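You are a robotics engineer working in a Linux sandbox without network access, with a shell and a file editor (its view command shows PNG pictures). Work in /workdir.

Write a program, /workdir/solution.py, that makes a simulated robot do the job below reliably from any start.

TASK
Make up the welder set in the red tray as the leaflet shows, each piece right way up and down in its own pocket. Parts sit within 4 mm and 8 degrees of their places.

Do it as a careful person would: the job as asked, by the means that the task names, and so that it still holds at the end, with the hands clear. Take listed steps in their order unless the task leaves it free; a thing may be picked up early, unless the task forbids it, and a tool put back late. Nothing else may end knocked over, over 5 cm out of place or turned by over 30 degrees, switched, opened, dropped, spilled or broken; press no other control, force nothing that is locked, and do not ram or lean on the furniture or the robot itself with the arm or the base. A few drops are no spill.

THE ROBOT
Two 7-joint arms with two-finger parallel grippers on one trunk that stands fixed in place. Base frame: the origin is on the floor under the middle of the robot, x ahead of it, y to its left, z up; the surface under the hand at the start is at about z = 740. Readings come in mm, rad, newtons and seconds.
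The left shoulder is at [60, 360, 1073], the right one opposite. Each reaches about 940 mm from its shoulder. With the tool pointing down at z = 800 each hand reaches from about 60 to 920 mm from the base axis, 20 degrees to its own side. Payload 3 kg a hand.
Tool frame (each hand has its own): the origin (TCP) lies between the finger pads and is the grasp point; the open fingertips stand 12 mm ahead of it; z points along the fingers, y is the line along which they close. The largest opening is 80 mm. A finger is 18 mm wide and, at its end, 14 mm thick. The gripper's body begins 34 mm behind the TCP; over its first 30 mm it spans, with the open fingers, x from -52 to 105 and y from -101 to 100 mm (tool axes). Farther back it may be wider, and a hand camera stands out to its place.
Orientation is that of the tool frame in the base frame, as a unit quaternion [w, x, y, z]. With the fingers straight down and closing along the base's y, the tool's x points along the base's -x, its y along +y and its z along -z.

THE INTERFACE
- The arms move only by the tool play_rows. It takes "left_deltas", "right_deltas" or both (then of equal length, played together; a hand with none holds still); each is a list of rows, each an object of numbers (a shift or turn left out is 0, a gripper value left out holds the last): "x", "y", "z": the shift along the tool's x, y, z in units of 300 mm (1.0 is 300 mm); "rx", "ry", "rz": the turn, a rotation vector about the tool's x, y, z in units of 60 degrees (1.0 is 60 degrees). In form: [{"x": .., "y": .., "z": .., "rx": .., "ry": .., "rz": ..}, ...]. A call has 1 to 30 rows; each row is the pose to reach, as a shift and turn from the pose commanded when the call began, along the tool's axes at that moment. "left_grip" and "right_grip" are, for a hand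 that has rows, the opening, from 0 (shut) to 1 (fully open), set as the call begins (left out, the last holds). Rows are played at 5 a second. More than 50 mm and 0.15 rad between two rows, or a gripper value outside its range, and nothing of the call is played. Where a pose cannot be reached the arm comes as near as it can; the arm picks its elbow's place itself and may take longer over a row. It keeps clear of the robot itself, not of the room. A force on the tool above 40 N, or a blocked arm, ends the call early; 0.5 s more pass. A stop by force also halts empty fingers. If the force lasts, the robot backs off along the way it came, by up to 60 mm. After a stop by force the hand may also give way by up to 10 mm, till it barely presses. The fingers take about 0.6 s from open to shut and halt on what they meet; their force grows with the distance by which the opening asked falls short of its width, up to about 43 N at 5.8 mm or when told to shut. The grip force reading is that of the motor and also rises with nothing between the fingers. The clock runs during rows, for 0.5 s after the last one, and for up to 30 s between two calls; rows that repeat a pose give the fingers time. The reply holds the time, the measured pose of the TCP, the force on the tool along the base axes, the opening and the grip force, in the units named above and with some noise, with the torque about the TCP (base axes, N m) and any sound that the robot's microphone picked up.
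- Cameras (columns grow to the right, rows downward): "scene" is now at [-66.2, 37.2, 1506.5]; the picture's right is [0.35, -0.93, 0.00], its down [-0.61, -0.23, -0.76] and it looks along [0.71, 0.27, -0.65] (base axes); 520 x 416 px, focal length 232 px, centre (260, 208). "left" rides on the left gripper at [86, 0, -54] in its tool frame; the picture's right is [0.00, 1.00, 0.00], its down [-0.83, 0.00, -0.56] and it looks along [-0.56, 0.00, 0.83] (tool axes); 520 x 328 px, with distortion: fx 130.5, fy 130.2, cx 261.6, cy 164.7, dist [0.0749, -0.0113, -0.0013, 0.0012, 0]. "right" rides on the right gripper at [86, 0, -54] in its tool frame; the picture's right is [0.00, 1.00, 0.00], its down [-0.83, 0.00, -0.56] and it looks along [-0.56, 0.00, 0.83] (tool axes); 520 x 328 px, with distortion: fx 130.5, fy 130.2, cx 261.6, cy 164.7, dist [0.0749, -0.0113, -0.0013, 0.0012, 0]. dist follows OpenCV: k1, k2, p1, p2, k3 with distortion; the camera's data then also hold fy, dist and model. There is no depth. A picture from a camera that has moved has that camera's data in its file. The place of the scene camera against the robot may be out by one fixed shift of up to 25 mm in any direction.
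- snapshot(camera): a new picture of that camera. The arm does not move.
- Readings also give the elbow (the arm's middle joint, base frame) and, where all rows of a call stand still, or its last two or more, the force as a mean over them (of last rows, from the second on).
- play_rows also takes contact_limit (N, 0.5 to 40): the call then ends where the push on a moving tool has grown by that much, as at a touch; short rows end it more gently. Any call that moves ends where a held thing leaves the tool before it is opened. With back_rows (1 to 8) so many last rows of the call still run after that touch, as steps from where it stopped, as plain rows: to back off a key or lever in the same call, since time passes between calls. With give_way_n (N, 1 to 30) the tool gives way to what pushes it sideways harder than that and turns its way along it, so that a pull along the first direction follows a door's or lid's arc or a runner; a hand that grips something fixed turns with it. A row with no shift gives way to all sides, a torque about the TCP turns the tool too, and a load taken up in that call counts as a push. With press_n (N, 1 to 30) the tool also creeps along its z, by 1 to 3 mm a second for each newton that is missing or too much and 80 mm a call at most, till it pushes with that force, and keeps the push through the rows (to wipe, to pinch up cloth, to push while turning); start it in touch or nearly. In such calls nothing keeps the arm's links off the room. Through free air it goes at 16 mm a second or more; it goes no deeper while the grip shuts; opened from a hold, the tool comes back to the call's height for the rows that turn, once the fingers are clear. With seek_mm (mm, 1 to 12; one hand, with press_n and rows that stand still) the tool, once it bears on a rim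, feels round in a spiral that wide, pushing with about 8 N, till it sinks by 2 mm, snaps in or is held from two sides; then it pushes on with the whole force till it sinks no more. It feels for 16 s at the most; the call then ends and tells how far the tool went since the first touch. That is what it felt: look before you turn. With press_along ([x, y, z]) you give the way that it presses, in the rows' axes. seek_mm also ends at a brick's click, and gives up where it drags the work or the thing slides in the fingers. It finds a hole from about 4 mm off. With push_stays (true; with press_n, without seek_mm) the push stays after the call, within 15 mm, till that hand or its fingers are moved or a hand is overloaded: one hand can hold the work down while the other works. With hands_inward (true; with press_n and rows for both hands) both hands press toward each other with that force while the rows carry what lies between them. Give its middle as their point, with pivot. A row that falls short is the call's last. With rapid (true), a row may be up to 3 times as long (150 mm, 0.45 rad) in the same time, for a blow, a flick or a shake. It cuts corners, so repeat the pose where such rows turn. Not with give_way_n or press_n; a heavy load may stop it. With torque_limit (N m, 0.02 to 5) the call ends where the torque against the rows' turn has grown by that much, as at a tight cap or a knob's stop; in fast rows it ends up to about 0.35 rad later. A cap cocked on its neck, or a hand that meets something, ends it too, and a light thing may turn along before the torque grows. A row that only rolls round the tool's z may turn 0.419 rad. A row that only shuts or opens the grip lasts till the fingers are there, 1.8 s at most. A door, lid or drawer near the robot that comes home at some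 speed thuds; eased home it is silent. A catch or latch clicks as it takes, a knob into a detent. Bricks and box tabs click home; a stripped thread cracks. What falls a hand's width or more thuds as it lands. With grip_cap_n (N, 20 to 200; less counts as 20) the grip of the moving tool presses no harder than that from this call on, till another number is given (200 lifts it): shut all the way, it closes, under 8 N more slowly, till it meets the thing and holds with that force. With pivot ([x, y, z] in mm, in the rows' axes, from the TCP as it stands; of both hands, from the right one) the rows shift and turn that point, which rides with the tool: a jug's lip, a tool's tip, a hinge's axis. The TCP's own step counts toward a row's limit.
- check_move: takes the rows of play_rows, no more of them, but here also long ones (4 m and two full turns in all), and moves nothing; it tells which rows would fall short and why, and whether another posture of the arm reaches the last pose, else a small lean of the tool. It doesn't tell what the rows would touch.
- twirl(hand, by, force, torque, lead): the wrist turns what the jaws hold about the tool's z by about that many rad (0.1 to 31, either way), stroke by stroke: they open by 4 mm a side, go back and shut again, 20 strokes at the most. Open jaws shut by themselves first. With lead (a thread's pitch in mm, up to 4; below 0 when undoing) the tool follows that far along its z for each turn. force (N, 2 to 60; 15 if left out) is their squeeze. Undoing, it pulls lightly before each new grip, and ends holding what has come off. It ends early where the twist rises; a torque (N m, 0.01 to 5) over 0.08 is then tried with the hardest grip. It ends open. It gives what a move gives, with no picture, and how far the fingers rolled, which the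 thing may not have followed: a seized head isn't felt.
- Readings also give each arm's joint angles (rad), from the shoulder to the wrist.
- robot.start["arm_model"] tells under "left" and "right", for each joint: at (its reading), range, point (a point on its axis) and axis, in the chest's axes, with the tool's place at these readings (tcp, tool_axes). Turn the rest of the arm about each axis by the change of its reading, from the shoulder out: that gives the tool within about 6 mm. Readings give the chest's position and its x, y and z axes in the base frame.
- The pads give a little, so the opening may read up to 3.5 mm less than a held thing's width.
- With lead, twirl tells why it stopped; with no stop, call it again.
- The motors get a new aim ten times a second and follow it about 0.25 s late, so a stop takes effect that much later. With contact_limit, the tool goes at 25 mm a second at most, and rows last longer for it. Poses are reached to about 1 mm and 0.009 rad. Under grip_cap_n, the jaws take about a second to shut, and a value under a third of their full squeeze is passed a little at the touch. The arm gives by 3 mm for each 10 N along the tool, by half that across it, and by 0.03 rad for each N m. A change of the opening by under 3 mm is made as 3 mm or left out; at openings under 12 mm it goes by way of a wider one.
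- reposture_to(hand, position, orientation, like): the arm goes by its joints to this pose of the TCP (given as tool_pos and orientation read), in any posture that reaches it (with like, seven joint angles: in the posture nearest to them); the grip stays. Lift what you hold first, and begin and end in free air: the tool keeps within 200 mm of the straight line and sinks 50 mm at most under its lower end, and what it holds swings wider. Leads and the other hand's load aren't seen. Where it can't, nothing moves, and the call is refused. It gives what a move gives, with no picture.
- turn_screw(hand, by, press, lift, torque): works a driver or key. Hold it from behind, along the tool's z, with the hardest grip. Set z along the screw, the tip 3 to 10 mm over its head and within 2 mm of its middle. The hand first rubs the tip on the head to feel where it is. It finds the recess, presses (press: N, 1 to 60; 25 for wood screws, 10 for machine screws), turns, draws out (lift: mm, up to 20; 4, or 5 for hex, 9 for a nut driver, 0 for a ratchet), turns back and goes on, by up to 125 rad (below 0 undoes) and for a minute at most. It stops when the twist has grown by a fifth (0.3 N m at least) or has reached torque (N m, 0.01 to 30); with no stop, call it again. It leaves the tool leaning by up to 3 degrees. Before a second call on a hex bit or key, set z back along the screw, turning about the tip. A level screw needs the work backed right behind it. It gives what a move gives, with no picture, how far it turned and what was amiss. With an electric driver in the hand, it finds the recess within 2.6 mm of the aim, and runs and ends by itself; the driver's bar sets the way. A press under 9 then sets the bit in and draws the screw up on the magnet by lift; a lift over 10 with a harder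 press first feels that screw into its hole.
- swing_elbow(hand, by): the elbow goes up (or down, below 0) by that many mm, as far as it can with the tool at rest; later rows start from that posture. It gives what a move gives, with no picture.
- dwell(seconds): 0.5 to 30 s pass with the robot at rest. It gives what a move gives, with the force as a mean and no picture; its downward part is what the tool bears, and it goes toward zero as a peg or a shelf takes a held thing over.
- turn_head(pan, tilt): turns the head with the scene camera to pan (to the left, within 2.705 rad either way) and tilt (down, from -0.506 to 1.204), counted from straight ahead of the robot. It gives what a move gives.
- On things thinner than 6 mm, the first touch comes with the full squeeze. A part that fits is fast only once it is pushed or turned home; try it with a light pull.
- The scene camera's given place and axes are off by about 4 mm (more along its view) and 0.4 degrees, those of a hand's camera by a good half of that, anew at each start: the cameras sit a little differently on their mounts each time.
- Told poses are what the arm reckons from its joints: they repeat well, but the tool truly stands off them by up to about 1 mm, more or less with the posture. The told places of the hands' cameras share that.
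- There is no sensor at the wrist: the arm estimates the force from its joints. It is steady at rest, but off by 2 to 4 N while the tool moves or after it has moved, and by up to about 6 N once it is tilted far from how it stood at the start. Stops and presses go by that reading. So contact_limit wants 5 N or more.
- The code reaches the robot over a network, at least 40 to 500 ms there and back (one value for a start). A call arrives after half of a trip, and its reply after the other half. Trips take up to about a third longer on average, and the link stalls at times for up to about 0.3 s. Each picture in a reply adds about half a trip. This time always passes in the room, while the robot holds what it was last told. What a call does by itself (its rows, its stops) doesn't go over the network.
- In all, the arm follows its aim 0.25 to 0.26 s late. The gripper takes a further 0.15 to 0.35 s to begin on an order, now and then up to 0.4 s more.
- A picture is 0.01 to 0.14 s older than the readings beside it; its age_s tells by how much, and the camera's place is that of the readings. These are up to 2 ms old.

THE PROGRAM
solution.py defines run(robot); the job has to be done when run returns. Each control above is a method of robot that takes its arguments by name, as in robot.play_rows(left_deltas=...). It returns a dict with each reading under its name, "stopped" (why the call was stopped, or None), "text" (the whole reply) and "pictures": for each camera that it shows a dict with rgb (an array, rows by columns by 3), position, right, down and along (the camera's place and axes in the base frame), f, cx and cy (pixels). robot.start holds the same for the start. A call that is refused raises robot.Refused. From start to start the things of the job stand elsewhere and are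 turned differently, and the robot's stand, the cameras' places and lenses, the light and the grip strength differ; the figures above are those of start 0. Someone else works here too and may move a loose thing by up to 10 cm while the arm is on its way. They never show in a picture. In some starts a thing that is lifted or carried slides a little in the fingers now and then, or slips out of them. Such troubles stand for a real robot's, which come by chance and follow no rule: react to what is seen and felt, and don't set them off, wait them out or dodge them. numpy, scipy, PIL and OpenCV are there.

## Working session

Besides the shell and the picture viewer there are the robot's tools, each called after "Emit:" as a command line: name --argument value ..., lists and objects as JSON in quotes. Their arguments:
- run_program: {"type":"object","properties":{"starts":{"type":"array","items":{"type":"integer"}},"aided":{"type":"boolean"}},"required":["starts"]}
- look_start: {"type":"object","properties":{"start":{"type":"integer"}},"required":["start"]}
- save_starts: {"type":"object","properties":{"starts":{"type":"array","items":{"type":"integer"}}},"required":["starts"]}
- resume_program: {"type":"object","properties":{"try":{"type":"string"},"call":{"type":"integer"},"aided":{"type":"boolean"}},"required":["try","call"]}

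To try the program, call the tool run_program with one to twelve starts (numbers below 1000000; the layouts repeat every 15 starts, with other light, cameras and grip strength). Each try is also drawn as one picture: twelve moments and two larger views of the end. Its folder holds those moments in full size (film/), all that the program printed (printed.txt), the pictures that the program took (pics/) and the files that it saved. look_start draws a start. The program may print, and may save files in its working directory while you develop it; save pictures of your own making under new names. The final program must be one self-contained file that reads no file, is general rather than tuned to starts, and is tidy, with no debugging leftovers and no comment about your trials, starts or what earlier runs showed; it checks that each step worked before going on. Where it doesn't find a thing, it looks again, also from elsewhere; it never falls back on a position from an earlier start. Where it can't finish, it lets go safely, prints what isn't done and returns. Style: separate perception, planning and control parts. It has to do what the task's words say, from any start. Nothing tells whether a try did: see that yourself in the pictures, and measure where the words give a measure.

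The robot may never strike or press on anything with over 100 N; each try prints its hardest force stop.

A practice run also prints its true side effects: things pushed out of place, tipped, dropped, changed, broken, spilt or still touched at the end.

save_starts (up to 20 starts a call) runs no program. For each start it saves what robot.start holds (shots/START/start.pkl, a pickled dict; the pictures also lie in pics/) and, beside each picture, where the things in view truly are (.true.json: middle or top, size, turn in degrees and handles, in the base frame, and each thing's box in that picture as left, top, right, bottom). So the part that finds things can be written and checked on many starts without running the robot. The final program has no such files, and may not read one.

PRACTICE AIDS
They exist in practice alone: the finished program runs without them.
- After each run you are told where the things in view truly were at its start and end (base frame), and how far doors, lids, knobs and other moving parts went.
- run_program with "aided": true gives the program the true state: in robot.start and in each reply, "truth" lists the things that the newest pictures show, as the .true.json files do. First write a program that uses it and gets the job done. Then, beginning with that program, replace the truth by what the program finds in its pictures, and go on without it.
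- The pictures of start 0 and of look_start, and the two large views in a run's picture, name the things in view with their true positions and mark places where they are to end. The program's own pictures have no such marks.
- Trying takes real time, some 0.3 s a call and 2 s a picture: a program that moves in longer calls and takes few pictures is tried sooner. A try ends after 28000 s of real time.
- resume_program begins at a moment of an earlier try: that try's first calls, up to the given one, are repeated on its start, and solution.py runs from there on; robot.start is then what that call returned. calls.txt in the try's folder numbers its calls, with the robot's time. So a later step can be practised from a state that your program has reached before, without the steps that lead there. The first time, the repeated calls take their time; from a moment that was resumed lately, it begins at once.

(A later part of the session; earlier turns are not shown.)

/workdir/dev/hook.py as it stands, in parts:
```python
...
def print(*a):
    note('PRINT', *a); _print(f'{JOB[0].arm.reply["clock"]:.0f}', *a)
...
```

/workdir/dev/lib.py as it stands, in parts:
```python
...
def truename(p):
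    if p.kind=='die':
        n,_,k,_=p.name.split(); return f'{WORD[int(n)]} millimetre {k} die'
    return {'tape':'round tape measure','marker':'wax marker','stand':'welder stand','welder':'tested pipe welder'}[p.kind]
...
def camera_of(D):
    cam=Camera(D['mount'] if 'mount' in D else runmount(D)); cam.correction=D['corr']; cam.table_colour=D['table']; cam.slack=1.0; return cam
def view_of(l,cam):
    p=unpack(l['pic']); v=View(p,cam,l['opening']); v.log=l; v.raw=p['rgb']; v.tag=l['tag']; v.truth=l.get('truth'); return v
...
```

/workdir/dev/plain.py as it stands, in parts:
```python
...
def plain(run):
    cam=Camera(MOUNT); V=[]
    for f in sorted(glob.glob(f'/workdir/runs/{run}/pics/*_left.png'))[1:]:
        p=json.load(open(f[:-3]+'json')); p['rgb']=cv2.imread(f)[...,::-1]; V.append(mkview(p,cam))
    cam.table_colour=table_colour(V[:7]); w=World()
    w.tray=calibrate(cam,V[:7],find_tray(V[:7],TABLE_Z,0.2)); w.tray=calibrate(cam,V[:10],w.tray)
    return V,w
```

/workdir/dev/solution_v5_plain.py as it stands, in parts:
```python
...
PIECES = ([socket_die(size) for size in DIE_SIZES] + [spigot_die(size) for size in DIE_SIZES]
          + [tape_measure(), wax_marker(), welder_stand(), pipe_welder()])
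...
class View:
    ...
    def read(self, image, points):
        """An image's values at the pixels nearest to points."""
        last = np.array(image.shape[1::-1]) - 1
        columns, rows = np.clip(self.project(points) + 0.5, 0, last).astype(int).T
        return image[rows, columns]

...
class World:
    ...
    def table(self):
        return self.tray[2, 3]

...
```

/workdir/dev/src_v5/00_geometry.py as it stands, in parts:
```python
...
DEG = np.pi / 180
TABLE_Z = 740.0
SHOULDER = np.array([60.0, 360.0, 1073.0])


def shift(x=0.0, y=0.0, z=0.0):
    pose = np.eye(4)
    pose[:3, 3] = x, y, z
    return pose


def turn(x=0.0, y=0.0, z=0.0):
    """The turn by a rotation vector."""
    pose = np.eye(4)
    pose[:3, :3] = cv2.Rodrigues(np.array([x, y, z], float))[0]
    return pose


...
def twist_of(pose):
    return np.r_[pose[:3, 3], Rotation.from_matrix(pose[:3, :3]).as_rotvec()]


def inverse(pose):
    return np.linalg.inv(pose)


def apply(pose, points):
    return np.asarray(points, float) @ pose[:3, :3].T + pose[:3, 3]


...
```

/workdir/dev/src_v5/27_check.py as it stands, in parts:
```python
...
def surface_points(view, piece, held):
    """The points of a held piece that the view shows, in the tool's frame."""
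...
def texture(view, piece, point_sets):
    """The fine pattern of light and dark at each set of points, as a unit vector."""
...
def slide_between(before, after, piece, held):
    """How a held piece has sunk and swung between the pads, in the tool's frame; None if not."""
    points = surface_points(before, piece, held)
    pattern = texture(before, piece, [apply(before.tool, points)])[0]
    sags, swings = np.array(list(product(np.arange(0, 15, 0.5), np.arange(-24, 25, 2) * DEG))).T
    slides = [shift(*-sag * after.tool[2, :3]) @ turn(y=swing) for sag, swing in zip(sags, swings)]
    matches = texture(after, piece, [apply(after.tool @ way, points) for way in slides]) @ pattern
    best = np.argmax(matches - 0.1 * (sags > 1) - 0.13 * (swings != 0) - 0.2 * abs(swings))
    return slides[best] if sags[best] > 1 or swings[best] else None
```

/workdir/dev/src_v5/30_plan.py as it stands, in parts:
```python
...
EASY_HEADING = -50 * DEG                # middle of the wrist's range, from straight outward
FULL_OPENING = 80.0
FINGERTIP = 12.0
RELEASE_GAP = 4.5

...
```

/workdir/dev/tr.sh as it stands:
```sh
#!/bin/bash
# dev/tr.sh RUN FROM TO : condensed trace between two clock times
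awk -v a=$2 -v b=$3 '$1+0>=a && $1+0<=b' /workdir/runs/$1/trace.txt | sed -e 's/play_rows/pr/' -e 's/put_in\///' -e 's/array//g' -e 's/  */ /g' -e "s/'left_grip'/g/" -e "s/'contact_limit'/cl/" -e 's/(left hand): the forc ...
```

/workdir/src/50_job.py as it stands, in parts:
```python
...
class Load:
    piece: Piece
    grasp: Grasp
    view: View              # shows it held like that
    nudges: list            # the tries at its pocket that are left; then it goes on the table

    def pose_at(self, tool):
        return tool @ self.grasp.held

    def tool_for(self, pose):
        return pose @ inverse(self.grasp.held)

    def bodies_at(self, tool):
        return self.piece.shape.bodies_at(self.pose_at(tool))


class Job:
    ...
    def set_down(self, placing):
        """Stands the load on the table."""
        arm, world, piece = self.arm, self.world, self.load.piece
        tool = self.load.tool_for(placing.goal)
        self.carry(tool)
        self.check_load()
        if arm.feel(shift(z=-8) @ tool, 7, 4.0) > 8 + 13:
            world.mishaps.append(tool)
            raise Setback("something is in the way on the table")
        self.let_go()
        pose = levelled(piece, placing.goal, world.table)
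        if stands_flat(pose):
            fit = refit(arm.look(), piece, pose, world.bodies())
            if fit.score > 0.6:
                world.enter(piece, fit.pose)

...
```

View /workdir/v/m1.png

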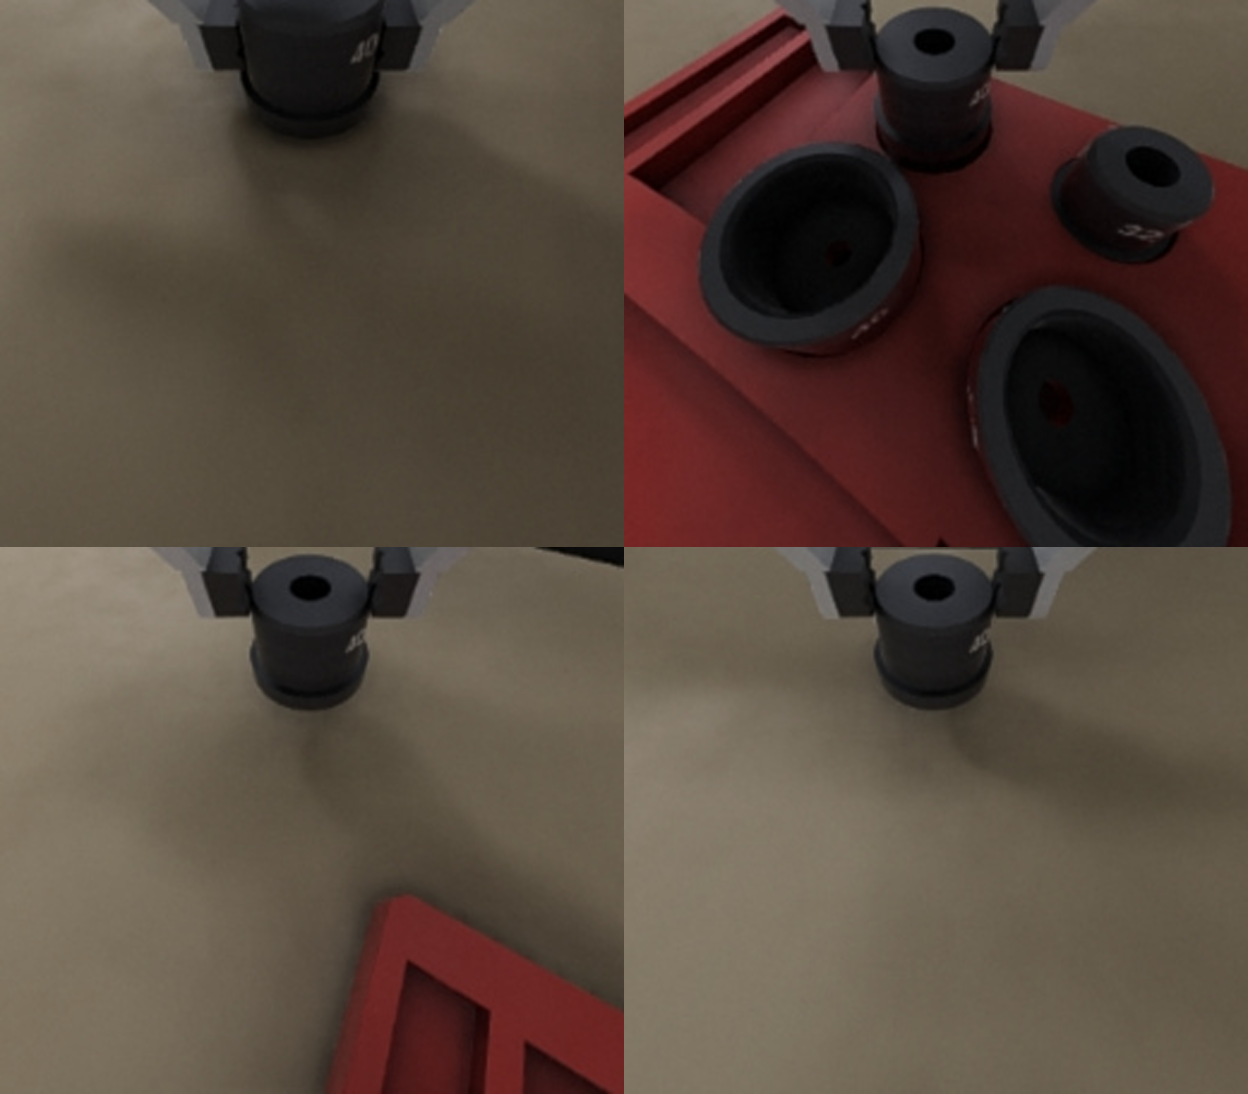

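```bash
cd /workdir && dev/tr.sh 038_start107 362 385 | cut -c1-200; grep -B6 -A3 reposture runs/038_start107/trace.txt runs/038_start111/trace.txt | cut -d: -f2- | sed 's/  */ /g' | sed 's/F \[.*\] o/o/' | cut -c1-210
```

```text
 368.8 look 62 insert/check_load ([325.0, 525.0, 780.0], 13.0, 0, 'in tool', ([15.7, 0. , 9.2]))
 368.8 fit follow_tray [] 0.78 259 [-0.3 0.2 0. ] [ 0. -0. 0.1]
 368.8 pr 3 {} [328.7 510.2 790. ] [-77.1 0.5 -5.2] F [-0.7, -0.4, -0.8] M [0.14, -0.14, -0.12] o 15.6 J [-1.3 0.2 0.7 3. -0.2 0.1 -1.8] 
 370.3 pr 4 {cl: 6} [328.4 509.8 781.9] [-77.1 0.4 -5.3] F [-0.3, -0.6, 0.7] M [0.15, 0.01, -0.07] o 15.6 J [-1.2 0.2 0.5 3. -0.2 0.1 -1.8] 
 371.7 pr 2 {cl: 6} [328.1 512.8 781.8] [-77.2 0.5 -5.2] F [0.9, -4.1, 1.1] M [0.08, 0.05, -0.18] o 15.6 J [-1.2 0.2 0.5 3. -0.2 0.1 -1.8] 
 372.7 pr 2 {cl: 6} [327.8 512.5 778.9] [-77.3 0.4 0.4] F [-0.2, -1.1, 0.8] M [0.15, -0.02, -0.06] o 15.6 J [-0.6 0.2 -0. 3. -0.4 -0. -1.6] 
 373.6 look 63 insert/release/check_load ([325.0, 527.0, 769.0], 13.0, 0, 'in tool', ([14.7, 0.4, 10. ]))
 373.6 fit follow_tray [] 0.77 189 [-0.4 0.4 0. ] [ 0. 0. -0.3]
 373.6 pr 2 {cl: 6} [327.6 512.4 776.3] [-77.3 0.4 0.3] F [-0.6, -0.4, 2.2] M [0.12, 0.0, -0.06] o 15.6 J [-0.6 0.2 -0. 3. -0.4 -0. -1.6] stopped in row 2 TOUCH; the commanded pose now lies on the row
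 375.1 dwell 0 {'seconds': 0.5} [327.6 512.4 776.3] [-77.3 0.3 0.4] F [-0.9, -0.1, 2.4] M [0.11, 0.03, -0.04] o 15.6 J [-0.6 0.2 -0. 3. -0.4 -0. -1.6] 
 376.3 pr 3 {'press_n': 7, 'seek_mm': 4, 'press_along': [-0.003761931908785078, -0.005647796451166003, 0.9999769748667016]} [328. 511. 776.] [-78. 0. 0.] F [-0.8, -0.1, 0.3] M [0.22, 0.03, -0.04] o 15
 383.2 dwell 0 {'seconds': 0.5} [327.9 510.9 776. ] [-78. 0. 0.] F [-0.6, -0.4, 0.2] M [0.24, 0.03, -0.04] o 15.6 J [-0.6 0.2 -0. 2.9 -0.4 0. -1.6] 
 384.3 pr 1 {g: 0.32} [327.9 510.9 776. ] [-78. 0. 0.] F [-0.4, -0.5, 0.4] M [0.28, -0.01, 0.04] o 25.5 J [-0.6 0.2 -0. 2.9 -0.4 0. -1.6] 
runs/038_start107/trace.txt- 456.7 fit is_seated ['welder stand'] 0.35 216 [-0.4 -0.4 -1.2] [-0.4 0.2 0. ]
runs/038_start107/trace.txt- 456.7 fit is_seated ['welder stand'] 0.41 175 [-0.5 0.9 -0.7] [-0. 0.1 -0.4]
runs/038_start107/trace.txt- 456.7 SEATED welder stand 3
runs/038_start107/trace.txt- 456.7 ===== pipe welder
 1.0} [ 430.2 360.3 1120.7] [0.1 0. 0. ] o 79.6 J [-2.1 0.9 2.4 2.5 -0.6 1.4 0.5] 
 'left', 'by': 300} [ 430.5 360.3 1120.2] [0.1 0. 0.1] o 79.6 J [-2.8 0.6 2.8 2.5 -0.2 1.2 0.2] 
 464.1 reposture_to 0 {'hand': 'left', 'position': [430.0, 360.0, 1120.0], 'orientation': [0.0, 0.0, 1.0, 0.0], 'like': [-0.483, -0.613, 0.024, 2.676, 0.016, 1.08, -0.471]} [ 429.8 359.7 1120. ] [-0.1 -0. 0.2] 
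runs/038_start107/trace.txt- 468.9 PLAN pipe welder 2.0 True [528.3 772.7 781.1 78.7 0. 0. ] open 80
 1.0} [529.3 772.7 827.8] [78.8 -0.3 -0.2] o 79.6 J [-0.8 0.6 0. 1.9 -0. 0.6 0.7] 
 1.0} [528.1 772.5 827.6] [78.8 -0. 0.2] o 79.6 J [-0.8 0.6 0. 1.9 -0. 0.6 0.7] 
--
runs/038_start111/trace.txt- 453.4 fit is_seated ['welder stand'] 0.41 206 [ 0.2 -0.9 -0.5] [ 0. -0.1 0.1]
runs/038_start111/trace.txt- 453.4 fit is_seated ['welder stand'] 0.44 195 [ 0.7 0.2 -0.5] [-0.2 -0.1 -0.2]
runs/038_start111/trace.txt- 453.4 SEATED welder stand 3
runs/038_start111/trace.txt- 453.4 ===== pipe welder
 1.0} [ 430. 361. 1119.7] [ 0.1 -0.1 -0.1] o 79.8 J [-2.2 0.8 2.4 2.5 -0.5 1.4 0.5] 
 'left', 'by': 300} [ 429.9 360.6 1119.7] [ 0.2 -0.1 -0.1] o 79.8 J [-2.6 0.7 2.7 2.5 -0.3 1.3 0.3] 
 460.2 reposture_to 0 {'hand': 'left', 'position': [430.0, 360.0, 1120.0], 'orientation': [0.0, 0.0, 1.0, 0.0], 'like': [-0.548, -0.476, 0.017, 2.669, 0.01, 0.949, -0.538]} [ 429.9 359.8 1120.3] [-0.3 -0.1 0.1]
runs/038_start111/trace.txt- 465.5 PLAN pipe welder 2.1 True [514.6 651.8 780.7 90.5 0. 0. ] open 80
 1.0} [513.1 653.1 827.2] [90.8 -0.1 -0.2] o 79.8 J [-0.8 0.4 0.2 2.3 -0.2 0.5 1.1] 
 1.0} [514.8 652.4 827.8] [90.6 -0.2 -0.2] o 79.8 J [-0.8 0.4 0.2 2.3 -0.2 0.5 1.1] 
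```

```bash
cd /workdir && python3 - <<'E'
p='src/27_check.py'; s=open(p).read()
s=s.replace('''    sags, swings = np.array(list(product(np.arange(0, 15, 0.5), np.arange(-24, 25, 2) * DEG))).T
''','''    sags = np.arange(0, np.clip(FINGERTIP - apply(held, piece.corners)[:, 2].min(), 4, 26), 0.5)
    sags, swings = np.array(list(product(sags, np.arange(-24, 25, 2) * DEG))).T
''',1)
open(p,'w').write(s)
p='src/30_plan.py'; s=open(p).read()
s=s.replace('''FULL_OPENING = 80.0
FINGERTIP = 12.0
''','',1)
open(p,'w').write(s)
p='src/00_geometry.py'; s=open(p).read()
s=s.replace('''SHOULDER = np.array([60.0, 360.0, 1073.0])
''','''SHOULDER = np.array([60.0, 360.0, 1073.0])
FULL_OPENING = 80.0
FINGERTIP = 12.0
''',1)
open(p,'w').write(s)
p='src/50_job.py'; s=open(p).read()
s=s.replace('''then it goes on the table

''','''then it goes on the table
    was_blocked: bool = False

''',1)
s=s.replace('''        """Stands the load on the table."""
        arm, world, piece = self.arm, self.world, self.load.piece
        tool = self.load.tool_for(placing.goal)
''','''        """Stands the load on the table; if it stops high at a second place too, it hangs low."""
        arm, world, load, piece = self.arm, self.world, self.load, self.load.piece
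        tool = load.tool_for(placing.goal)
''',1)
s=s.replace('''4.0) > 8 + 13:
            world.mishaps.append(tool)
''','''4.0) > 8 + (26 if load.was_blocked else 13):
            world.mishaps.append(tool)
            load.was_blocked = True
''',1)
open(p,'w').write(s)
E
cd dev; cat > t_slide2.py <<'E'
from lib import *
def old(before, after, piece, held):
    points = surface_points(before, piece, held)
    pattern = texture(before, piece, [apply(before.tool, points)])[0]
    sags, swings = np.array(list(product(np.arange(0, 15, 0.5), np.arange(-24, 25, 2) * DEG))).T
    slides = [shift(*-sag * after.tool[2, :3]) @ turn(y=swing) for sag, swing in zip(sags, swings)]
    matches = texture(after, piece, [apply(after.tool @ way, points) for way in slides]) @ pattern
    best = np.argmax(matches - 0.1 * (sags > 1) - 0.13 * (swings != 0) - 0.2 * abs(swings))
    return slides[best] if sags[best] > 1 or swings[best] else None
def f(s): return None if s is None else twist_of(s)[[2,4]]/(1,DEG)
def intool(l,p):
    t=[t for t in l['truth'] or [] if t['name']==truename(p)]
    return apply(inverse(l['tool']),t[0]['centre']) if t else np.full(3,np.nan)
n=0
for run in sys.argv[1:]:
    D=pickle.load(open(f'/workdir/runs/{run}/log.pkl','rb')); cam=camera_of(D); L=D['log']; a=None
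    for i,l in enumerate(L):
        if l['tag'].endswith('take'): a=l; va=None; first=True
        elif l['tag'].endswith('check_load') and a is not None and first:
            first=False; p=PIECES[l['piece']]; va=view_of(a,cam); vb=view_of(l,cam); n+=1
            o,w=f(old(va,vb,p,l['held'])),f(slide_between(va,vb,p,l['held'])); t=intool(l,p)-intool(a,p)
            if o is not None or w is not None or abs(t).max()>2.5: print(run,i,p.name,'true',t,'old',o,'new',w,flush=True)
print(n)
E
nproc; (python3 t_slide2.py 038_start103 038_start105 038_start107 038_start111 030_start75 030_start76 030_start77 030_start78 > /tmp/a.txt 2>&1 & python3 t_slide2.py 030_start79 030_start80 030_start81 030_start82 030_start83 030_start84 030_start85 030_start86 > /tmp/b.txt 2>&1; wait); cat /tmp/a.txt /tmp/b.txt
```

```text
2
038_start103 47 40 mm spigot die true [-2.94 -0.27 19.7 ] old None new [17.5  0. ]
038_start111 32 20 mm spigot die true [-0.02 -0.23  1.3 ] old [2. 0.] new [2. 0.]
038_start111 78 pipe welder true [0.45 0.16 3.16] old [1. 6.] new [1. 6.]
030_start75 61 wax marker true [ 0.64 -0.58  2.17] old [0.97 2.  ] new [0.97 2.  ]
100
030_start81 60 tape measure true [-0.69 -0.26  6.9 ] old [6.5 0. ] new [6.5 0. ]
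102
```

```bash
cd /workdir && awk '$2+0>=405 && $2+0<=960' runs/035_start103/calls.txt | awk '{printf "%s:%s:%s ", $1,$2,substr($4,1,4)}' | fold -w 220 | head -30; ls runs/035_start103/pics | sed -n '1,12p'; tail -3 runs/035_start103/calls.txt; grep -c snapshot runs/035_start103/calls.txt
```

```text
220:408.4:play 221:409.4:play 222:409.5:snap 223:410.6:play 224:413.0:play 225:414.9:play 226:414.9:snap 227:416.7:play 228:419.7:play 229:419.8:snap 230:421.3:play 231:421.4:snap 232:425.1:play 233:426.2:dwel 234:427.4:
play 235:428.8:play 236:428.9:snap 237:430.7:play 238:433.1:play 239:434.2:play 240:434.3:snap 241:435.4:play 242:437.4:play 243:439.1:play 244:439.2:snap 245:441.0:play 246:444.0:play 247:444.1:snap 248:446.0:play 249:4
46.1:snap 250:447.4:play 251:449.0:play 252:450.1:play 253:451.3:play 254:451.4:snap 255:453.4:play 256:456.2:play 257:457.4:play 258:457.5:snap 259:458.6:play 260:460.6:play 261:461.8:play 262:461.9:snap 263:464.1:play 
264:469.9:play 265:470.0:snap 266:472.4:play 267:472.5:snap 268:474.0:play 269:475.4:play 270:476.4:play 271:477.4:play 272:477.5:snap 273:479.1:play 274:480.2:dwel 275:481.2:play 276:482.5:play 277:483.9:play 278:486.5:
play 279:486.6:snap 280:492.7:play 281:492.8:snap 282:498.9:play 283:499.0:snap 284:506.5:play 285:512.5:play 286:513.5:play 287:513.6:snap 288:514.7:play 289:517.1:play 290:518.8:play 291:518.9:snap 292:521.0:play 293:5
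22.9:play 294:524.0:dwel 295:525.4:play 296:528.5:play 297:528.6:snap 298:534.8:play 299:534.9:snap 300:541.0:play 301:541.1:snap 302:551.8:play 303:551.9:snap 304:558.0:play 305:558.1:snap 306:563.8:play 307:563.9:snap 
308:587.3:play 309:588.5:play 310:588.6:snap 311:589.6:play 312:591.6:play 313:593.2:play 314:593.3:snap 315:595.3:play 316:599.6:play 317:599.7:snap 318:604.2:play 319:605.4:play 320:607.2:play 321:610.4:play 322:610.5:
snap 323:616.6:play 324:616.7:snap 325:622.8:play 326:622.9:snap 327:637.6:play 328:642.8:play 329:643.8:play 330:643.9:snap 331:645.0:play 332:647.4:play 333:649.1:play 334:649.2:snap 335:651.1:play 336:652.2:dwel 337:6
53.6:play 338:655.4:play 339:655.5:snap 340:661.6:play 341:661.7:snap 342:667.8:play 343:667.9:snap 344:679.2:play 345:680.2:play 346:680.3:snap 347:681.4:play 348:683.8:play 349:684.9:play 350:685.0:snap 351:686.9:play 
352:688.0:dwel 353:689.7:play 354:695.1:play 355:695.2:snap 356:698.7:play 357:698.8:snap 358:700.2:play 359:701.6:play 360:702.6:play 361:703.8:play 362:703.9:snap 363:705.4:play 364:706.6:play 365:708.2:play 366:711.0:
play 367:712.0:play 368:712.1:snap 369:713.6:play 370:719.2:play 371:720.2:play 372:720.3:snap 373:721.8:play 374:727.4:play 375:728.4:play 376:728.5:snap 377:730.4:play 378:731.4:play 379:732.4:play 380:732.5:snap 381:7
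34.0:play 382:739.6:play 383:740.6:play 384:740.7:snap 385:742.2:play 386:747.8:play 387:748.8:play 388:748.9:snap 389:758.3:play 390:760.1:play 391:761.1:play 392:761.2:snap 393:762.7:play 394:768.1:play 395:769.1:play 
396:769.2:snap 397:770.7:play 398:776.3:play 399:777.3:play 400:777.4:snap 401:792.0:play 402:794.4:play 403:795.4:play 404:795.5:snap 405:797.0:play 406:802.6:play 407:804.0:swin 408:805.0:play 409:805.1:snap 410:806.7:
play 411:812.2:play 412:813.6:swin 413:814.6:play 414:814.7:snap 415:824.2:play 416:826.6:play 417:827.6:play 418:827.7:snap 419:829.2:play 420:834.8:play 421:835.8:play 422:835.9:snap 423:837.4:play 424:843.0:play 425:8
44.4:swin 426:845.4:play 427:845.4:snap 428:855.8:play 429:858.8:play 430:860.0:swin 431:861.0:play 432:862.0:play 433:862.1:snap 434:863.6:play 435:869.2:play 436:870.7:swin 437:871.7:play 438:871.8:snap 439:873.3:play 
440:878.9:play 441:879.9:play 442:880.0:snap 443:889.5:play 444:891.3:play 445:892.3:play 446:892.4:snap 447:893.9:play 448:899.1:play 449:900.0:play 450:900.1:snap 451:901.6:play 452:907.2:play 453:908.2:play 454:908.3:
snap 455:925.9:play 456:929.3:play 457:930.7:play 458:930.8:snap 459:931.9:play 460:934.4:play 461:936.1:play 462:936.2:snap 463:938.5:play 464:939.9:play 465:940.0:snap 466:946.1:play 467:947.2:dwel 468:948.2:play 469:9
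49.4:play 470:949.5:snap 471:951.8:play 472:956.4:play 000_left.json
000_left.png
000_right.json
000_right.png
000_scene.json
000_scene.png
005_left.json
005_left.png
008_left.json
008_left.png
010_left.json
010_left.png
532 1073.5 s play_rows
533 1073.6 s snapshot
534 1079.9 s play_rows
152
```

```bash
cd /workdir && python3 - <<'E'
import cv2,glob,numpy as np,json
F=sorted(glob.glob('runs/035_start103/pics/*_left.png'))
N=[int(f.split('/')[-1][:3]) for f in F]
want=[262,265,267,272,279,287,291,297,303,310,314,317,322,330,334,339,346,350,355,357,362,368,458,462]
ims=[]
for w in want:
    f=F[int(np.argmin([abs(n-(w+1)) for n in N]))]
    im=cv2.imread(f)[::-1,::-1]; im=(255*(im/255.)**.75).astype(np.uint8)[40:300,110:410].copy()
    j=json.load(open(f[:-3]+'json'))
    cv2.putText(im,f'{w} {np.round(j["position"])}',(3,14),0,.45,(0,255,255),1); ims.append(im)
cv2.imwrite('v/m1.png',np.vstack([np.hstack(ims[i:i+6]) for i in range(0,24,6)]))
E
```

```text
(no output)
```

View /workdir/v/m1.png

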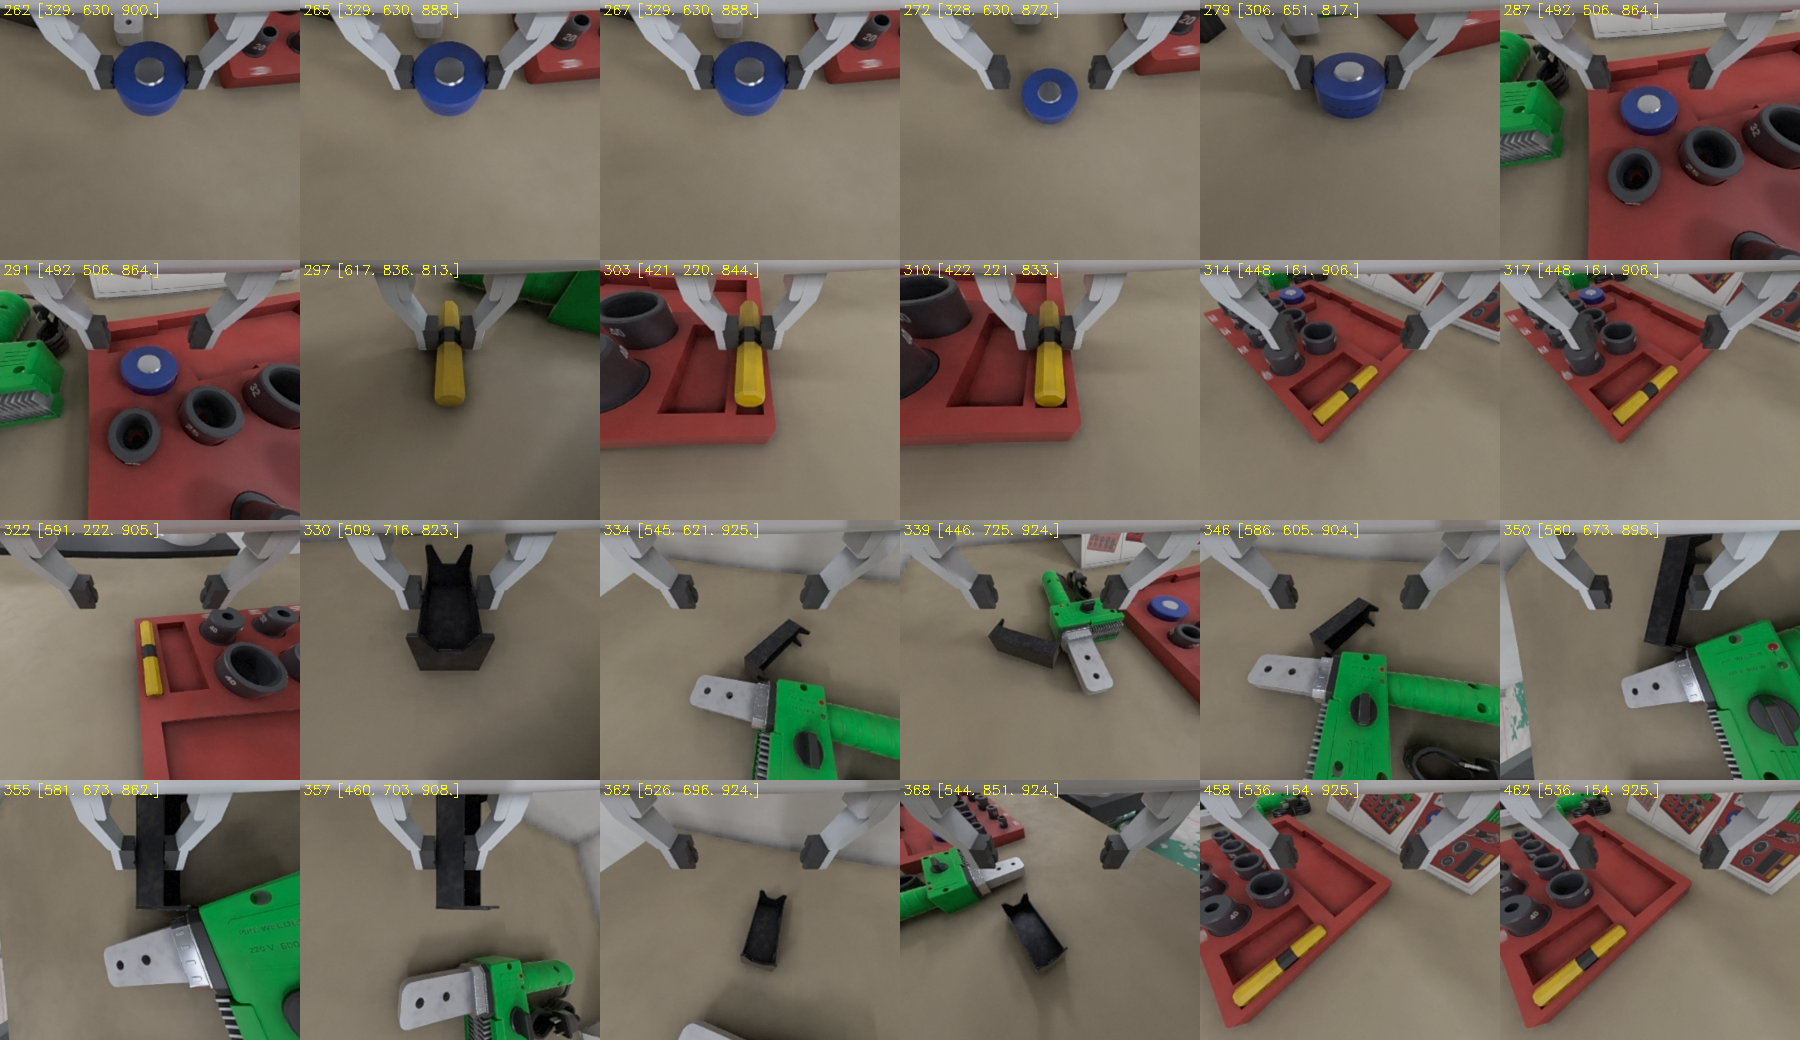

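```bash
cd /workdir && cat > dev/sheet_calls.py <<'E'
"""sheet_calls.py RUN FROM TO [step]: hand pictures of a plain run between two clock times"""
import cv2,glob,numpy as np,json,sys
run,a,b=sys.argv[1],float(sys.argv[2]),float(sys.argv[3]); st=int(sys.argv[4]) if len(sys.argv)>4 else 1
F=sorted(glob.glob(f'/workdir/runs/{run}/pics/*_left.png'))[1:]
C=[l.split() for l in open(f'/workdir/runs/{run}/calls.txt')]
S=[c for c in C if c[3]=='snapshot']
print(len(F),len(S))
ims=[]
for f in F:
    n=int(f.split('/')[-1][:3]); 
for k,(f,c) in enumerate(zip(F,S)):
    if a<=float(c[1])<=b:
        im=cv2.imread(f)[::-1,::-1]; im=(255*(im/255.)**.75).astype(np.uint8)[20:300,110:410].copy()
        cv2.putText(im,f'{c[0]} {c[1]}s {f[-12:-9]}',(3,14),0,.45,(0,255,255),1); ims.append(im)
ims=ims[::st][:24]
while len(ims)%6: ims.append(ims[0]*0)
cv2.imwrite('/workdir/v/m1.png',np.vstack([np.hstack(ims[i:i+6]) for i in range(0,len(ims),6)]))
E
python3 dev/sheet_calls.py 035_start103 585 745; ls runs/035_start103/pics | grep left.png | tr '\n' ' ' | sed 's/_left.png//g'
```

```text
152 152
000 005 008 010 014 017 019 023 026 029 032 038 043 047 049 055 060 064 068 070 076 081 085 089 091 097 102 106 110 112 117 122 126 130 132 137 142 146 150 152 159 163 168 174 177 179 183 187 190 192 198 202 207 210 212 217 222 226 229 231 233 239 242 244 246 249 251 253 257 261 264 266 271 276 280 283 285 290 295 299 302 304 310 317 319 321 326 330 336 339 341 343 345 348 351 355 359 364 366 368 373 377 382 384 386 390 394 399 401 406 412 417 421 425 429 433 438 442 446 450 456 461 465 469 475 481 486 490 495 499 503 507 511 515 520 526 530 534 536 541 548 552 556 559 562 567 570 572 574 579 581 583 585 
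```

View /workdir/v/m1.png

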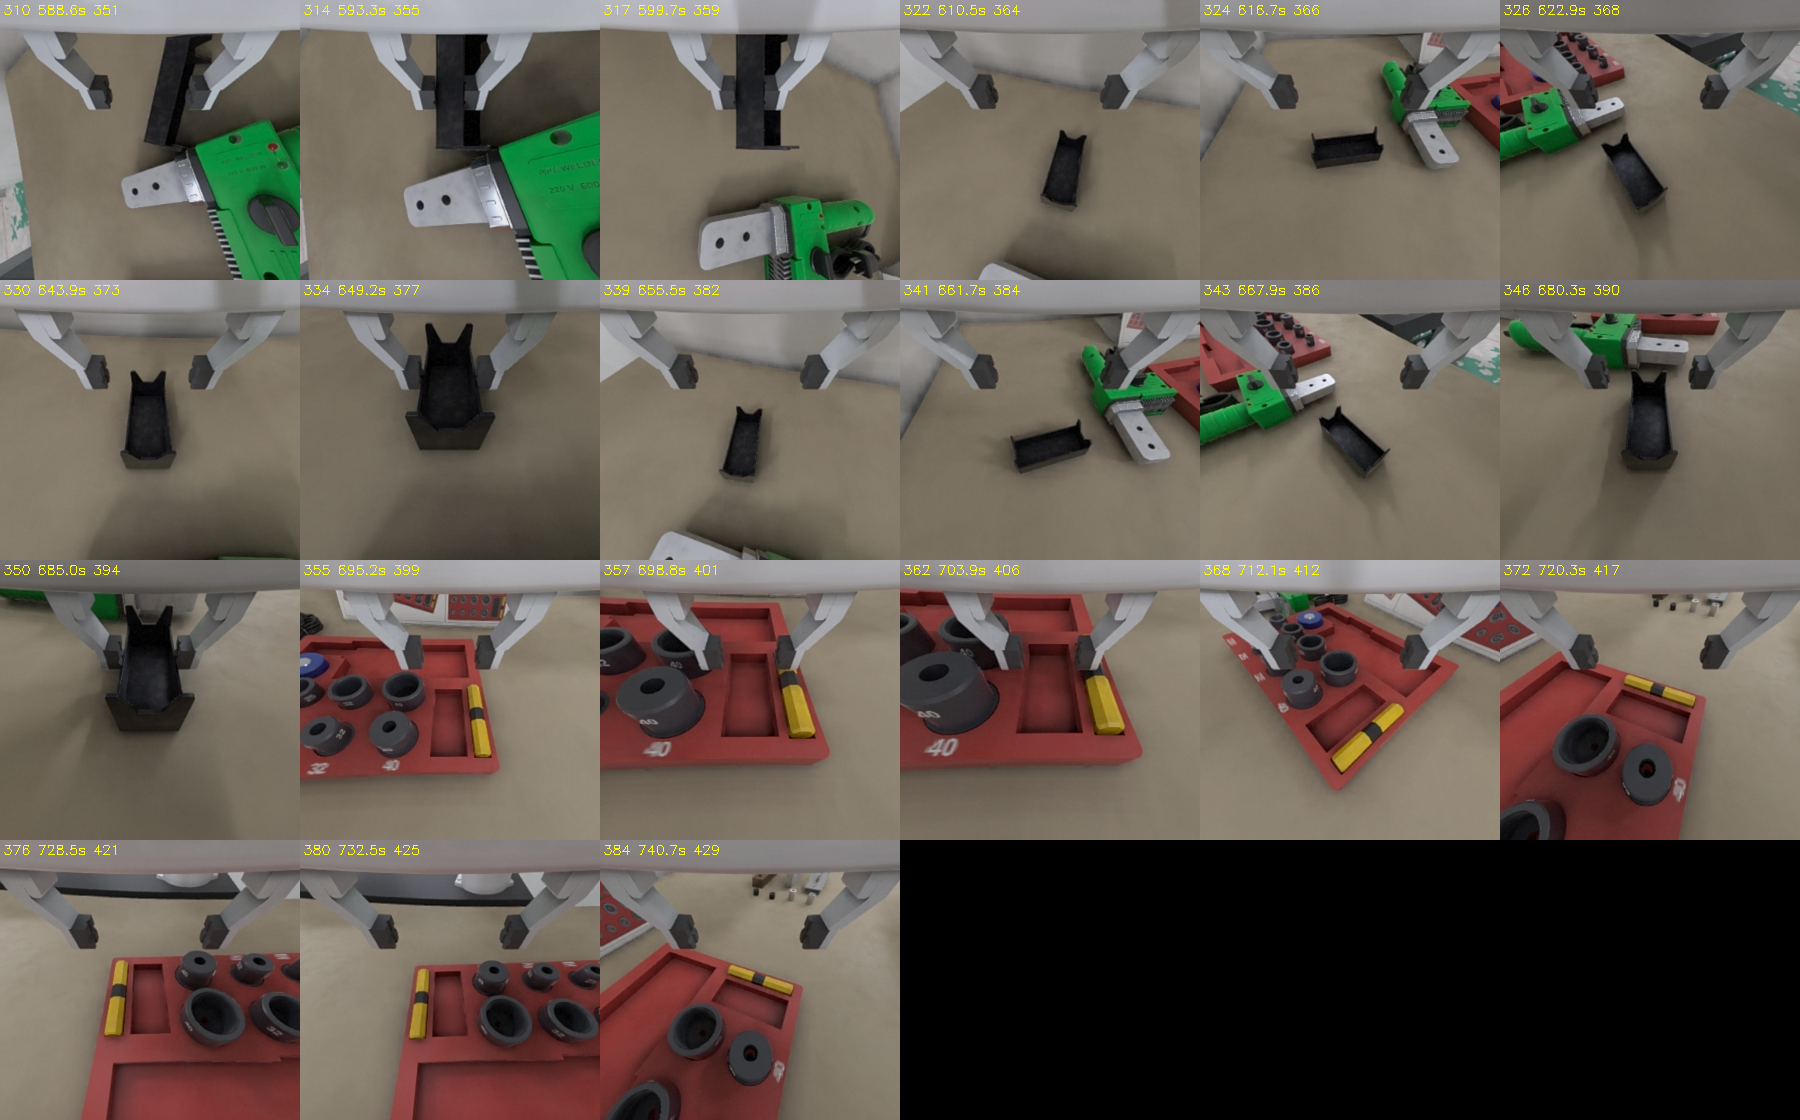

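```bash
cd /workdir && grep -h -A1 "left the tool" runs/0[1-3]*/trace.txt | sed 's/  */ /g' | sed -e 's/\[[^]]*\] \[[^]]*\] F .* o / o /' -e 's/J \[[^]]*\]//' | cut -c1-150 | grep -v '^--' | paste - - | awk '{print}' | cut -c1-220 | head -50
cat > solution.py <<'E'
def run(robot):
    print(robot.start["text"][:900])
    for i in range(2):
        r = robot.dwell(seconds=0.5)
        print(r["clock"], r["left_opening"], r["left_finger_force"])
    r = robot.play_rows(left_deltas=[{"z": 0}], left_grip=0)
    print(r["clock"], r["left_opening"], r["left_finger_force"], r["stopped"])
E
```

```text
 222.0 play_rows 4 {}  o 0.0 elb [ 365. 274. 1152.] stopped in row 4 (left hand): the held thing left the tool; the commanded pose is now the measured	 224.3 dwell 0 {'seconds': 0.5}  o 0.0 elb [ 365. 274. 1151.] 
 306.1 play_rows 2 {}  o 0.0 elb [ 237. 406. 1343.] stopped in row 2 (left hand): the held thing left the tool; the commanded pose is now the measured	 308.4 dwell 0 {'seconds': 0.5}  o 0.0 elb [ 237. 406. 1343.] 
 421.5 play_rows 16 {}  o 33.1 elb [ 283. 499. 1267.] stopped in row 5 (left hand): the held thing left the tool; the commanded pose is now the measur	 423.1 dwell 0 {'seconds': 0.5}  o 0.0 elb [ 283. 500. 1267.] 
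 595.2 play_rows 11 {}  o 25.4 elb [ 195. 437. 1360.] stopped in row 8 (left hand): the held thing left the tool; the commanded pose is now the measur	 597.6 dwell 0 {'seconds': 0.5}  o 0.0 elb [ 195. 437. 1360.] 
 661.8 play_rows 4 {}  o 25.8 elb [ 370. 282. 1140.] stopped in row 4 (left hand): the held thing left the tool; the commanded pose is now the measure	 663.7 dwell 0 {'seconds': 0.5}  o 0.0 elb [ 370. 282. 1141.] 
 813.7 play_rows 23 {}  o 0.0 elb [ 293. 288. 1290.] stopped in row 6 (left hand): the held thing left the tool; the commanded pose is now the measure	 815.4 dwell 0 {'seconds': 0.5}  o 0.0 elb [ 293. 288. 1290.] 
 853.6 play_rows 22 {}  o 0.0 elb [ 239. 225. 1310.] stopped in row 7 (left hand): the held thing left the tool; the commanded pose is now the measure	 855.8 dwell 0 {'seconds': 0.5}  o 0.0 elb [ 239. 225. 1310.] 
 916.6 play_rows 21 {}  o 29.4 elb [ 228. 247. 1329.] stopped in row 13 (left hand): the held thing left the tool; the commanded pose is now the measu	 919.6 dwell 0 {'seconds': 0.5}  o 0.0 elb [ 228. 247. 1329.] 
 145.6 play_rows 3 {}  o 33.5 elb [ 334. 218. 1180.] stopped in row 3 (left hand): the held thing left the tool; the commanded pose is now the measure	 147.4 dwell 0 {'seconds': 0.5}  o 0.0 elb [ 334. 218. 1181.] 
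 491.1 play_rows 4 {}  o 20.7 elb [ 309. 557. 1151.] stopped in row 4 (left hand): the held thing left the tool; the commanded pose is now the measure	 493.4 dwell 0 {'seconds': 0.5}  o 0.0 elb [ 309. 557. 1150.] 
 118.7 play_rows 20 {}  o 24.8 elb [ 265. 455. 1309.] stopped in row 20 (left hand): the held thing left the tool; the commanded pose is now the measu	 123.1 dwell 0 {'seconds': 0.5}  o 0.0 elb [ 265. 455. 1309.] 
 269.0 play_rows 4 {}  o 0.0 elb [ 380. 324. 1124.] stopped in row 4 (left hand): the held thing left the tool; the commanded pose is now the measured	 271.6 dwell 0 {'seconds': 0.5}  o 0.0 elb [ 381. 323. 1124.] 
 91.9 play_rows 4 {}  o 20.9 elb [ 368. 274. 1138.] stopped in row 4 (left hand): the held thing left the tool; the commanded pose is now the measured	 93.8 dwell 0 {'seconds': 0.5}  o 0.0 elb [ 368. 274. 1138.] 
 290.6 play_rows 23 {}  o 0.0 elb [ 205. 478. 1341.] stopped in row 23 (left hand): the held thing left the tool; the commanded pose is now the measur	 295.9 dwell 0 {'seconds': 0.5}  o 0.0 elb [ 205. 478. 1341.] 
 343.3 play_rows 3 {}  o 0.0 elb [ 241. 338. 1344.] stopped in row 3 (left hand): the held thing left the tool; the commanded pose is now the measured	 345.1 dwell 0 {'seconds': 0.5}  o 0.0 elb [ 241. 338. 1344.] 
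 426.7 play_rows 3 {}  o 21.4 elb [ 181. 241. 1352.] stopped in row 3 (left hand): the held thing left the tool; the commanded pose is now the measure	 428.4 dwell 0 {'seconds': 0.5}  o 0.0 elb [ 182. 241. 1352.] 
 549.9 play_rows 4 {}  o 0.0 elb [ 351. 499. 1122.] stopped in row 4 (left hand): the held thing left the tool; the commanded pose is now the measured	 551.6 dwell 0 {'seconds': 0.5}  o 0.0 elb [ 351. 499. 1122.] 
 631.9 play_rows 9 {'contact_limit': 8}  o 0.0 elb [ 247. 303. 1334.] stopped in row 5 (left hand): the held thing left the tool; the commanded pose i	 633.6 dwell 0 {'seconds': 0.5}  o 0.0 elb [ 247. 303. 1335.] 
 689.3 play_rows 5 {}  o 29.7 elb [ 295. 494. 1256.] stopped in row 5 (left hand): the held thing left the tool; the commanded pose is now the measure	 691.4 dwell 0 {'seconds': 0.5}  o 0.0 elb [ 295. 494. 1256.] 
 511.9 play_rows 13 {}  o 0.2 elb [ 230. 390. 1350.] stopped in row 7 (left hand): the held thing left the tool; the commanded pose is now the measure	 513.9 dwell 0 {'seconds': 0.5}  o 0.0 elb [ 230. 390. 1350.] 
 640.4 play_rows 4 {}  o 48.2 elb [ 273. 394. 1318.] stopped in row 4 (left hand): the held thing left the tool; the commanded pose is now the measure	 642.3 dwell 0 {'seconds': 0.5}  o 0.0 elb [ 273. 394. 1318.] 
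 685.2 play_rows 4 {}  o 42.2 elb [ 277. 393. 1315.] stopped in row 4 (left hand): the held thing left the tool; the commanded pose is now the measure	 687.1 dwell 0 {'seconds': 0.5}  o 0.0 elb [ 277. 393. 1315.] 
 1186.9 play_rows 1 {'left_grip': 0.0}  o 39.6 elb [ 344. 517. 1039.] stopped in row 1 (left hand): the held thing left the tool; the commanded pose i	 1188.7 look 189 put_in/take ([811.0, 757.0, 761.0], 173.0, 7, 'in to
 1190.7 play_rows 14 {}  o 0.0 elb [ 255. 587. 1203.] stopped in row 8 (left hand): the held thing left the tool; the commanded pose is now the measur	 1192.9 dwell 0 {'seconds': 0.5}  o 0.0 elb [ 256. 587. 1203.] 
 1056.9 play_rows 4 {}  o 40.9 elb [ 153. 454. 1372.] stopped in row 4 (left hand): the held thing left the tool; the commanded pose is now the measur	 1059.6 dwell 0 {'seconds': 0.5}  o 0.0 elb [ 153. 454. 1372.] 
 1114.9 play_rows 3 {}  o 18.0 elb [ 151. 485. 1361.] stopped in row 3 (left hand): the held thing left the tool; the commanded pose is now the measur	 1117.2 dwell 0 {'seconds': 0.5}  o 0.0 elb [ 151. 485. 1361.] 
 205.9 play_rows 3 {}  o 0.0 elb [ 223. 321. 1354.] stopped in row 3 (left hand): the held thing left the tool; the commanded pose is now the measured	 207.7 dwell 0 {'seconds': 0.5}  o 0.0 elb [ 223. 321. 1354.] 
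 662.5 play_rows 4 {}  o 0.0 elb [ 282. 544. 1226.] stopped in row 4 (left hand): the held thing left the tool; the commanded pose is now the measured	 664.6 dwell 0 {'seconds': 0.5}  o 0.0 elb [ 282. 544. 1226.] 
 493.2 play_rows 3 {}  o 0.0 elb [ 360. 290. 1181.] stopped in row 3 (left hand): the held thing left the tool; the commanded pose is now the measured	 495.6 dwell 0 {'seconds': 0.5}  o 0.0 elb [ 360. 290. 1181.] 
 899.7 play_rows 26 {}  o 0.0 elb [ 292. 533. 1224.] stopped in row 5 (left hand): the held thing left the tool; the commanded pose is now the measure	 901.5 dwell 0 {'seconds': 0.5}  o 0.0 elb [ 293. 533. 1224.] 
 511.4 play_rows 4 {}  o 16.2 elb [ 341. 502. 1159.] stopped in row 4 (left hand): the held thing left the tool; the commanded pose is now the measure	 513.6 dwell 0 {'seconds': 0.5}  o 0.0 elb [ 341. 502. 1159.] 
 158.3 play_rows 21 {}  o 44.8 elb [ 217. 502. 1322.] stopped in row 1 (left hand): the held thing left the tool; the commanded pose is now the measur	 158.9 dwell 0 {'seconds': 0.5}  o 0.0 elb [ 216. 502. 1322.] 
 83.4 play_rows 3 {}  o 36.3 elb [ 271. 419. 1316.] stopped in row 3 (left hand): the held thing left the tool; the commanded pose is now the measured	 85.3 dwell 0 {'seconds': 0.5}  o 0.0 elb [ 270. 419. 1316.] 
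 134.7 play_rows 3 {}  o 26.1 elb [ 226. 344. 1354.] stopped in row 3 (left hand): the held thing left the tool; the commanded pose is now the measure	 137.5 dwell 0 {'seconds': 0.5}  o 0.0 elb [ 226. 344. 1354.] 
 428.1 play_rows 3 {}  o 0.0 elb [ 225. 422. 1348.] stopped in row 3 (left hand): the held thing left the tool; the commanded pose is now the measured	 429.5 dwell 0 {'seconds': 0.5}  o 0.0 elb [ 225. 422. 1348.] 
 931.9 play_rows 7 {}  o 0.0 elb [ 334. 435. 1234.] stopped in row 3 (left hand): the held thing left the tool; the commanded pose is now the measured	 933.2 dwell 0 {'seconds': 0.5}  o 0.0 elb [ 334. 435. 1234.] 
 2164.4 play_rows 9 {}  o 0.0 elb [ 175. 293. 1371.] stopped in row 9 (left hand): the held thing left the tool; the commanded pose is now the measure	 2166.6 dwell 0 {'seconds': 0.5}  o 0.0 elb [ 176. 293. 1371.] 
 271.3 play_rows 4 {}  o 0.0  stopped in row 4 (left hand): the held thing left the tool; the commanded pose is now the measured one	 273.2 dwell 0 {'seconds': 0.5}  o 0.0  
 510.5 play_rows 4 {}  o 0.0  stopped in row 4 (left hand): the held thing left the tool; the commanded pose is now the measured one	 512.4 dwell 0 {'seconds': 0.5}  o 0.0  
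 248.6 play_rows 4 {}  o 0.0  stopped in row 4 (left hand): the held thing left the tool; the commanded pose is now the measured one	 250.9 dwell 0 {'seconds': 0.5}  o 0.0  
 137.5 play_rows 3 {}  o 12.5  stopped in row 3 (left hand): the held thing left the tool; the commanded pose is now the measured one	 140.4 dwell 0 {'seconds': 0.5}  o 0.0  
 643.5 play_rows 8 {}  o 0.0  stopped in row 6 (left hand): the held thing left the tool; the commanded pose is now the measured one	 645.6 dwell 0 {'seconds': 0.5}  o 0.0  
 941.6 play_rows 3 {}  o 0.0  stopped in row 3 (left hand): the held thing left the tool; the commanded pose is now the measured one	 944.6 dwell 0 {'seconds': 0.5}  o 0.0  
 1049.1 play_rows 3 {}  o 0.0  stopped in row 3 (left hand): the held thing left the tool; the commanded pose is now the measured one	 1051.0 dwell 0 {'seconds': 0.5}  o 0.0  
 505.8 play_rows 3 {}  o 29.4  stopped in row 3 (left hand): the held thing left the tool; the commanded pose is now the measured one	 507.7 dwell 0 {'seconds': 0.5}  o 0.0  
 95.4 play_rows 15 {}  o 0.0  stopped in row 6 (left hand): the held thing left the tool; the commanded pose is now the measured one	 97.1 dwell 0 {'seconds': 0.5}  o 0.0  
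 401.1 play_rows 12 {}  o 34.8  stopped in row 5 (left hand): the held thing left the tool; the commanded pose is now the measured one	 402.6 dwell 0 {'seconds': 0.5}  o 0.0  
 218.8 play_rows 20 {}  o 0.0  stopped in row 6 (left hand): the held thing left the tool; the commanded pose is now the measured one	 220.6 dwell 0 {'seconds': 0.5}  o 0.0  
```

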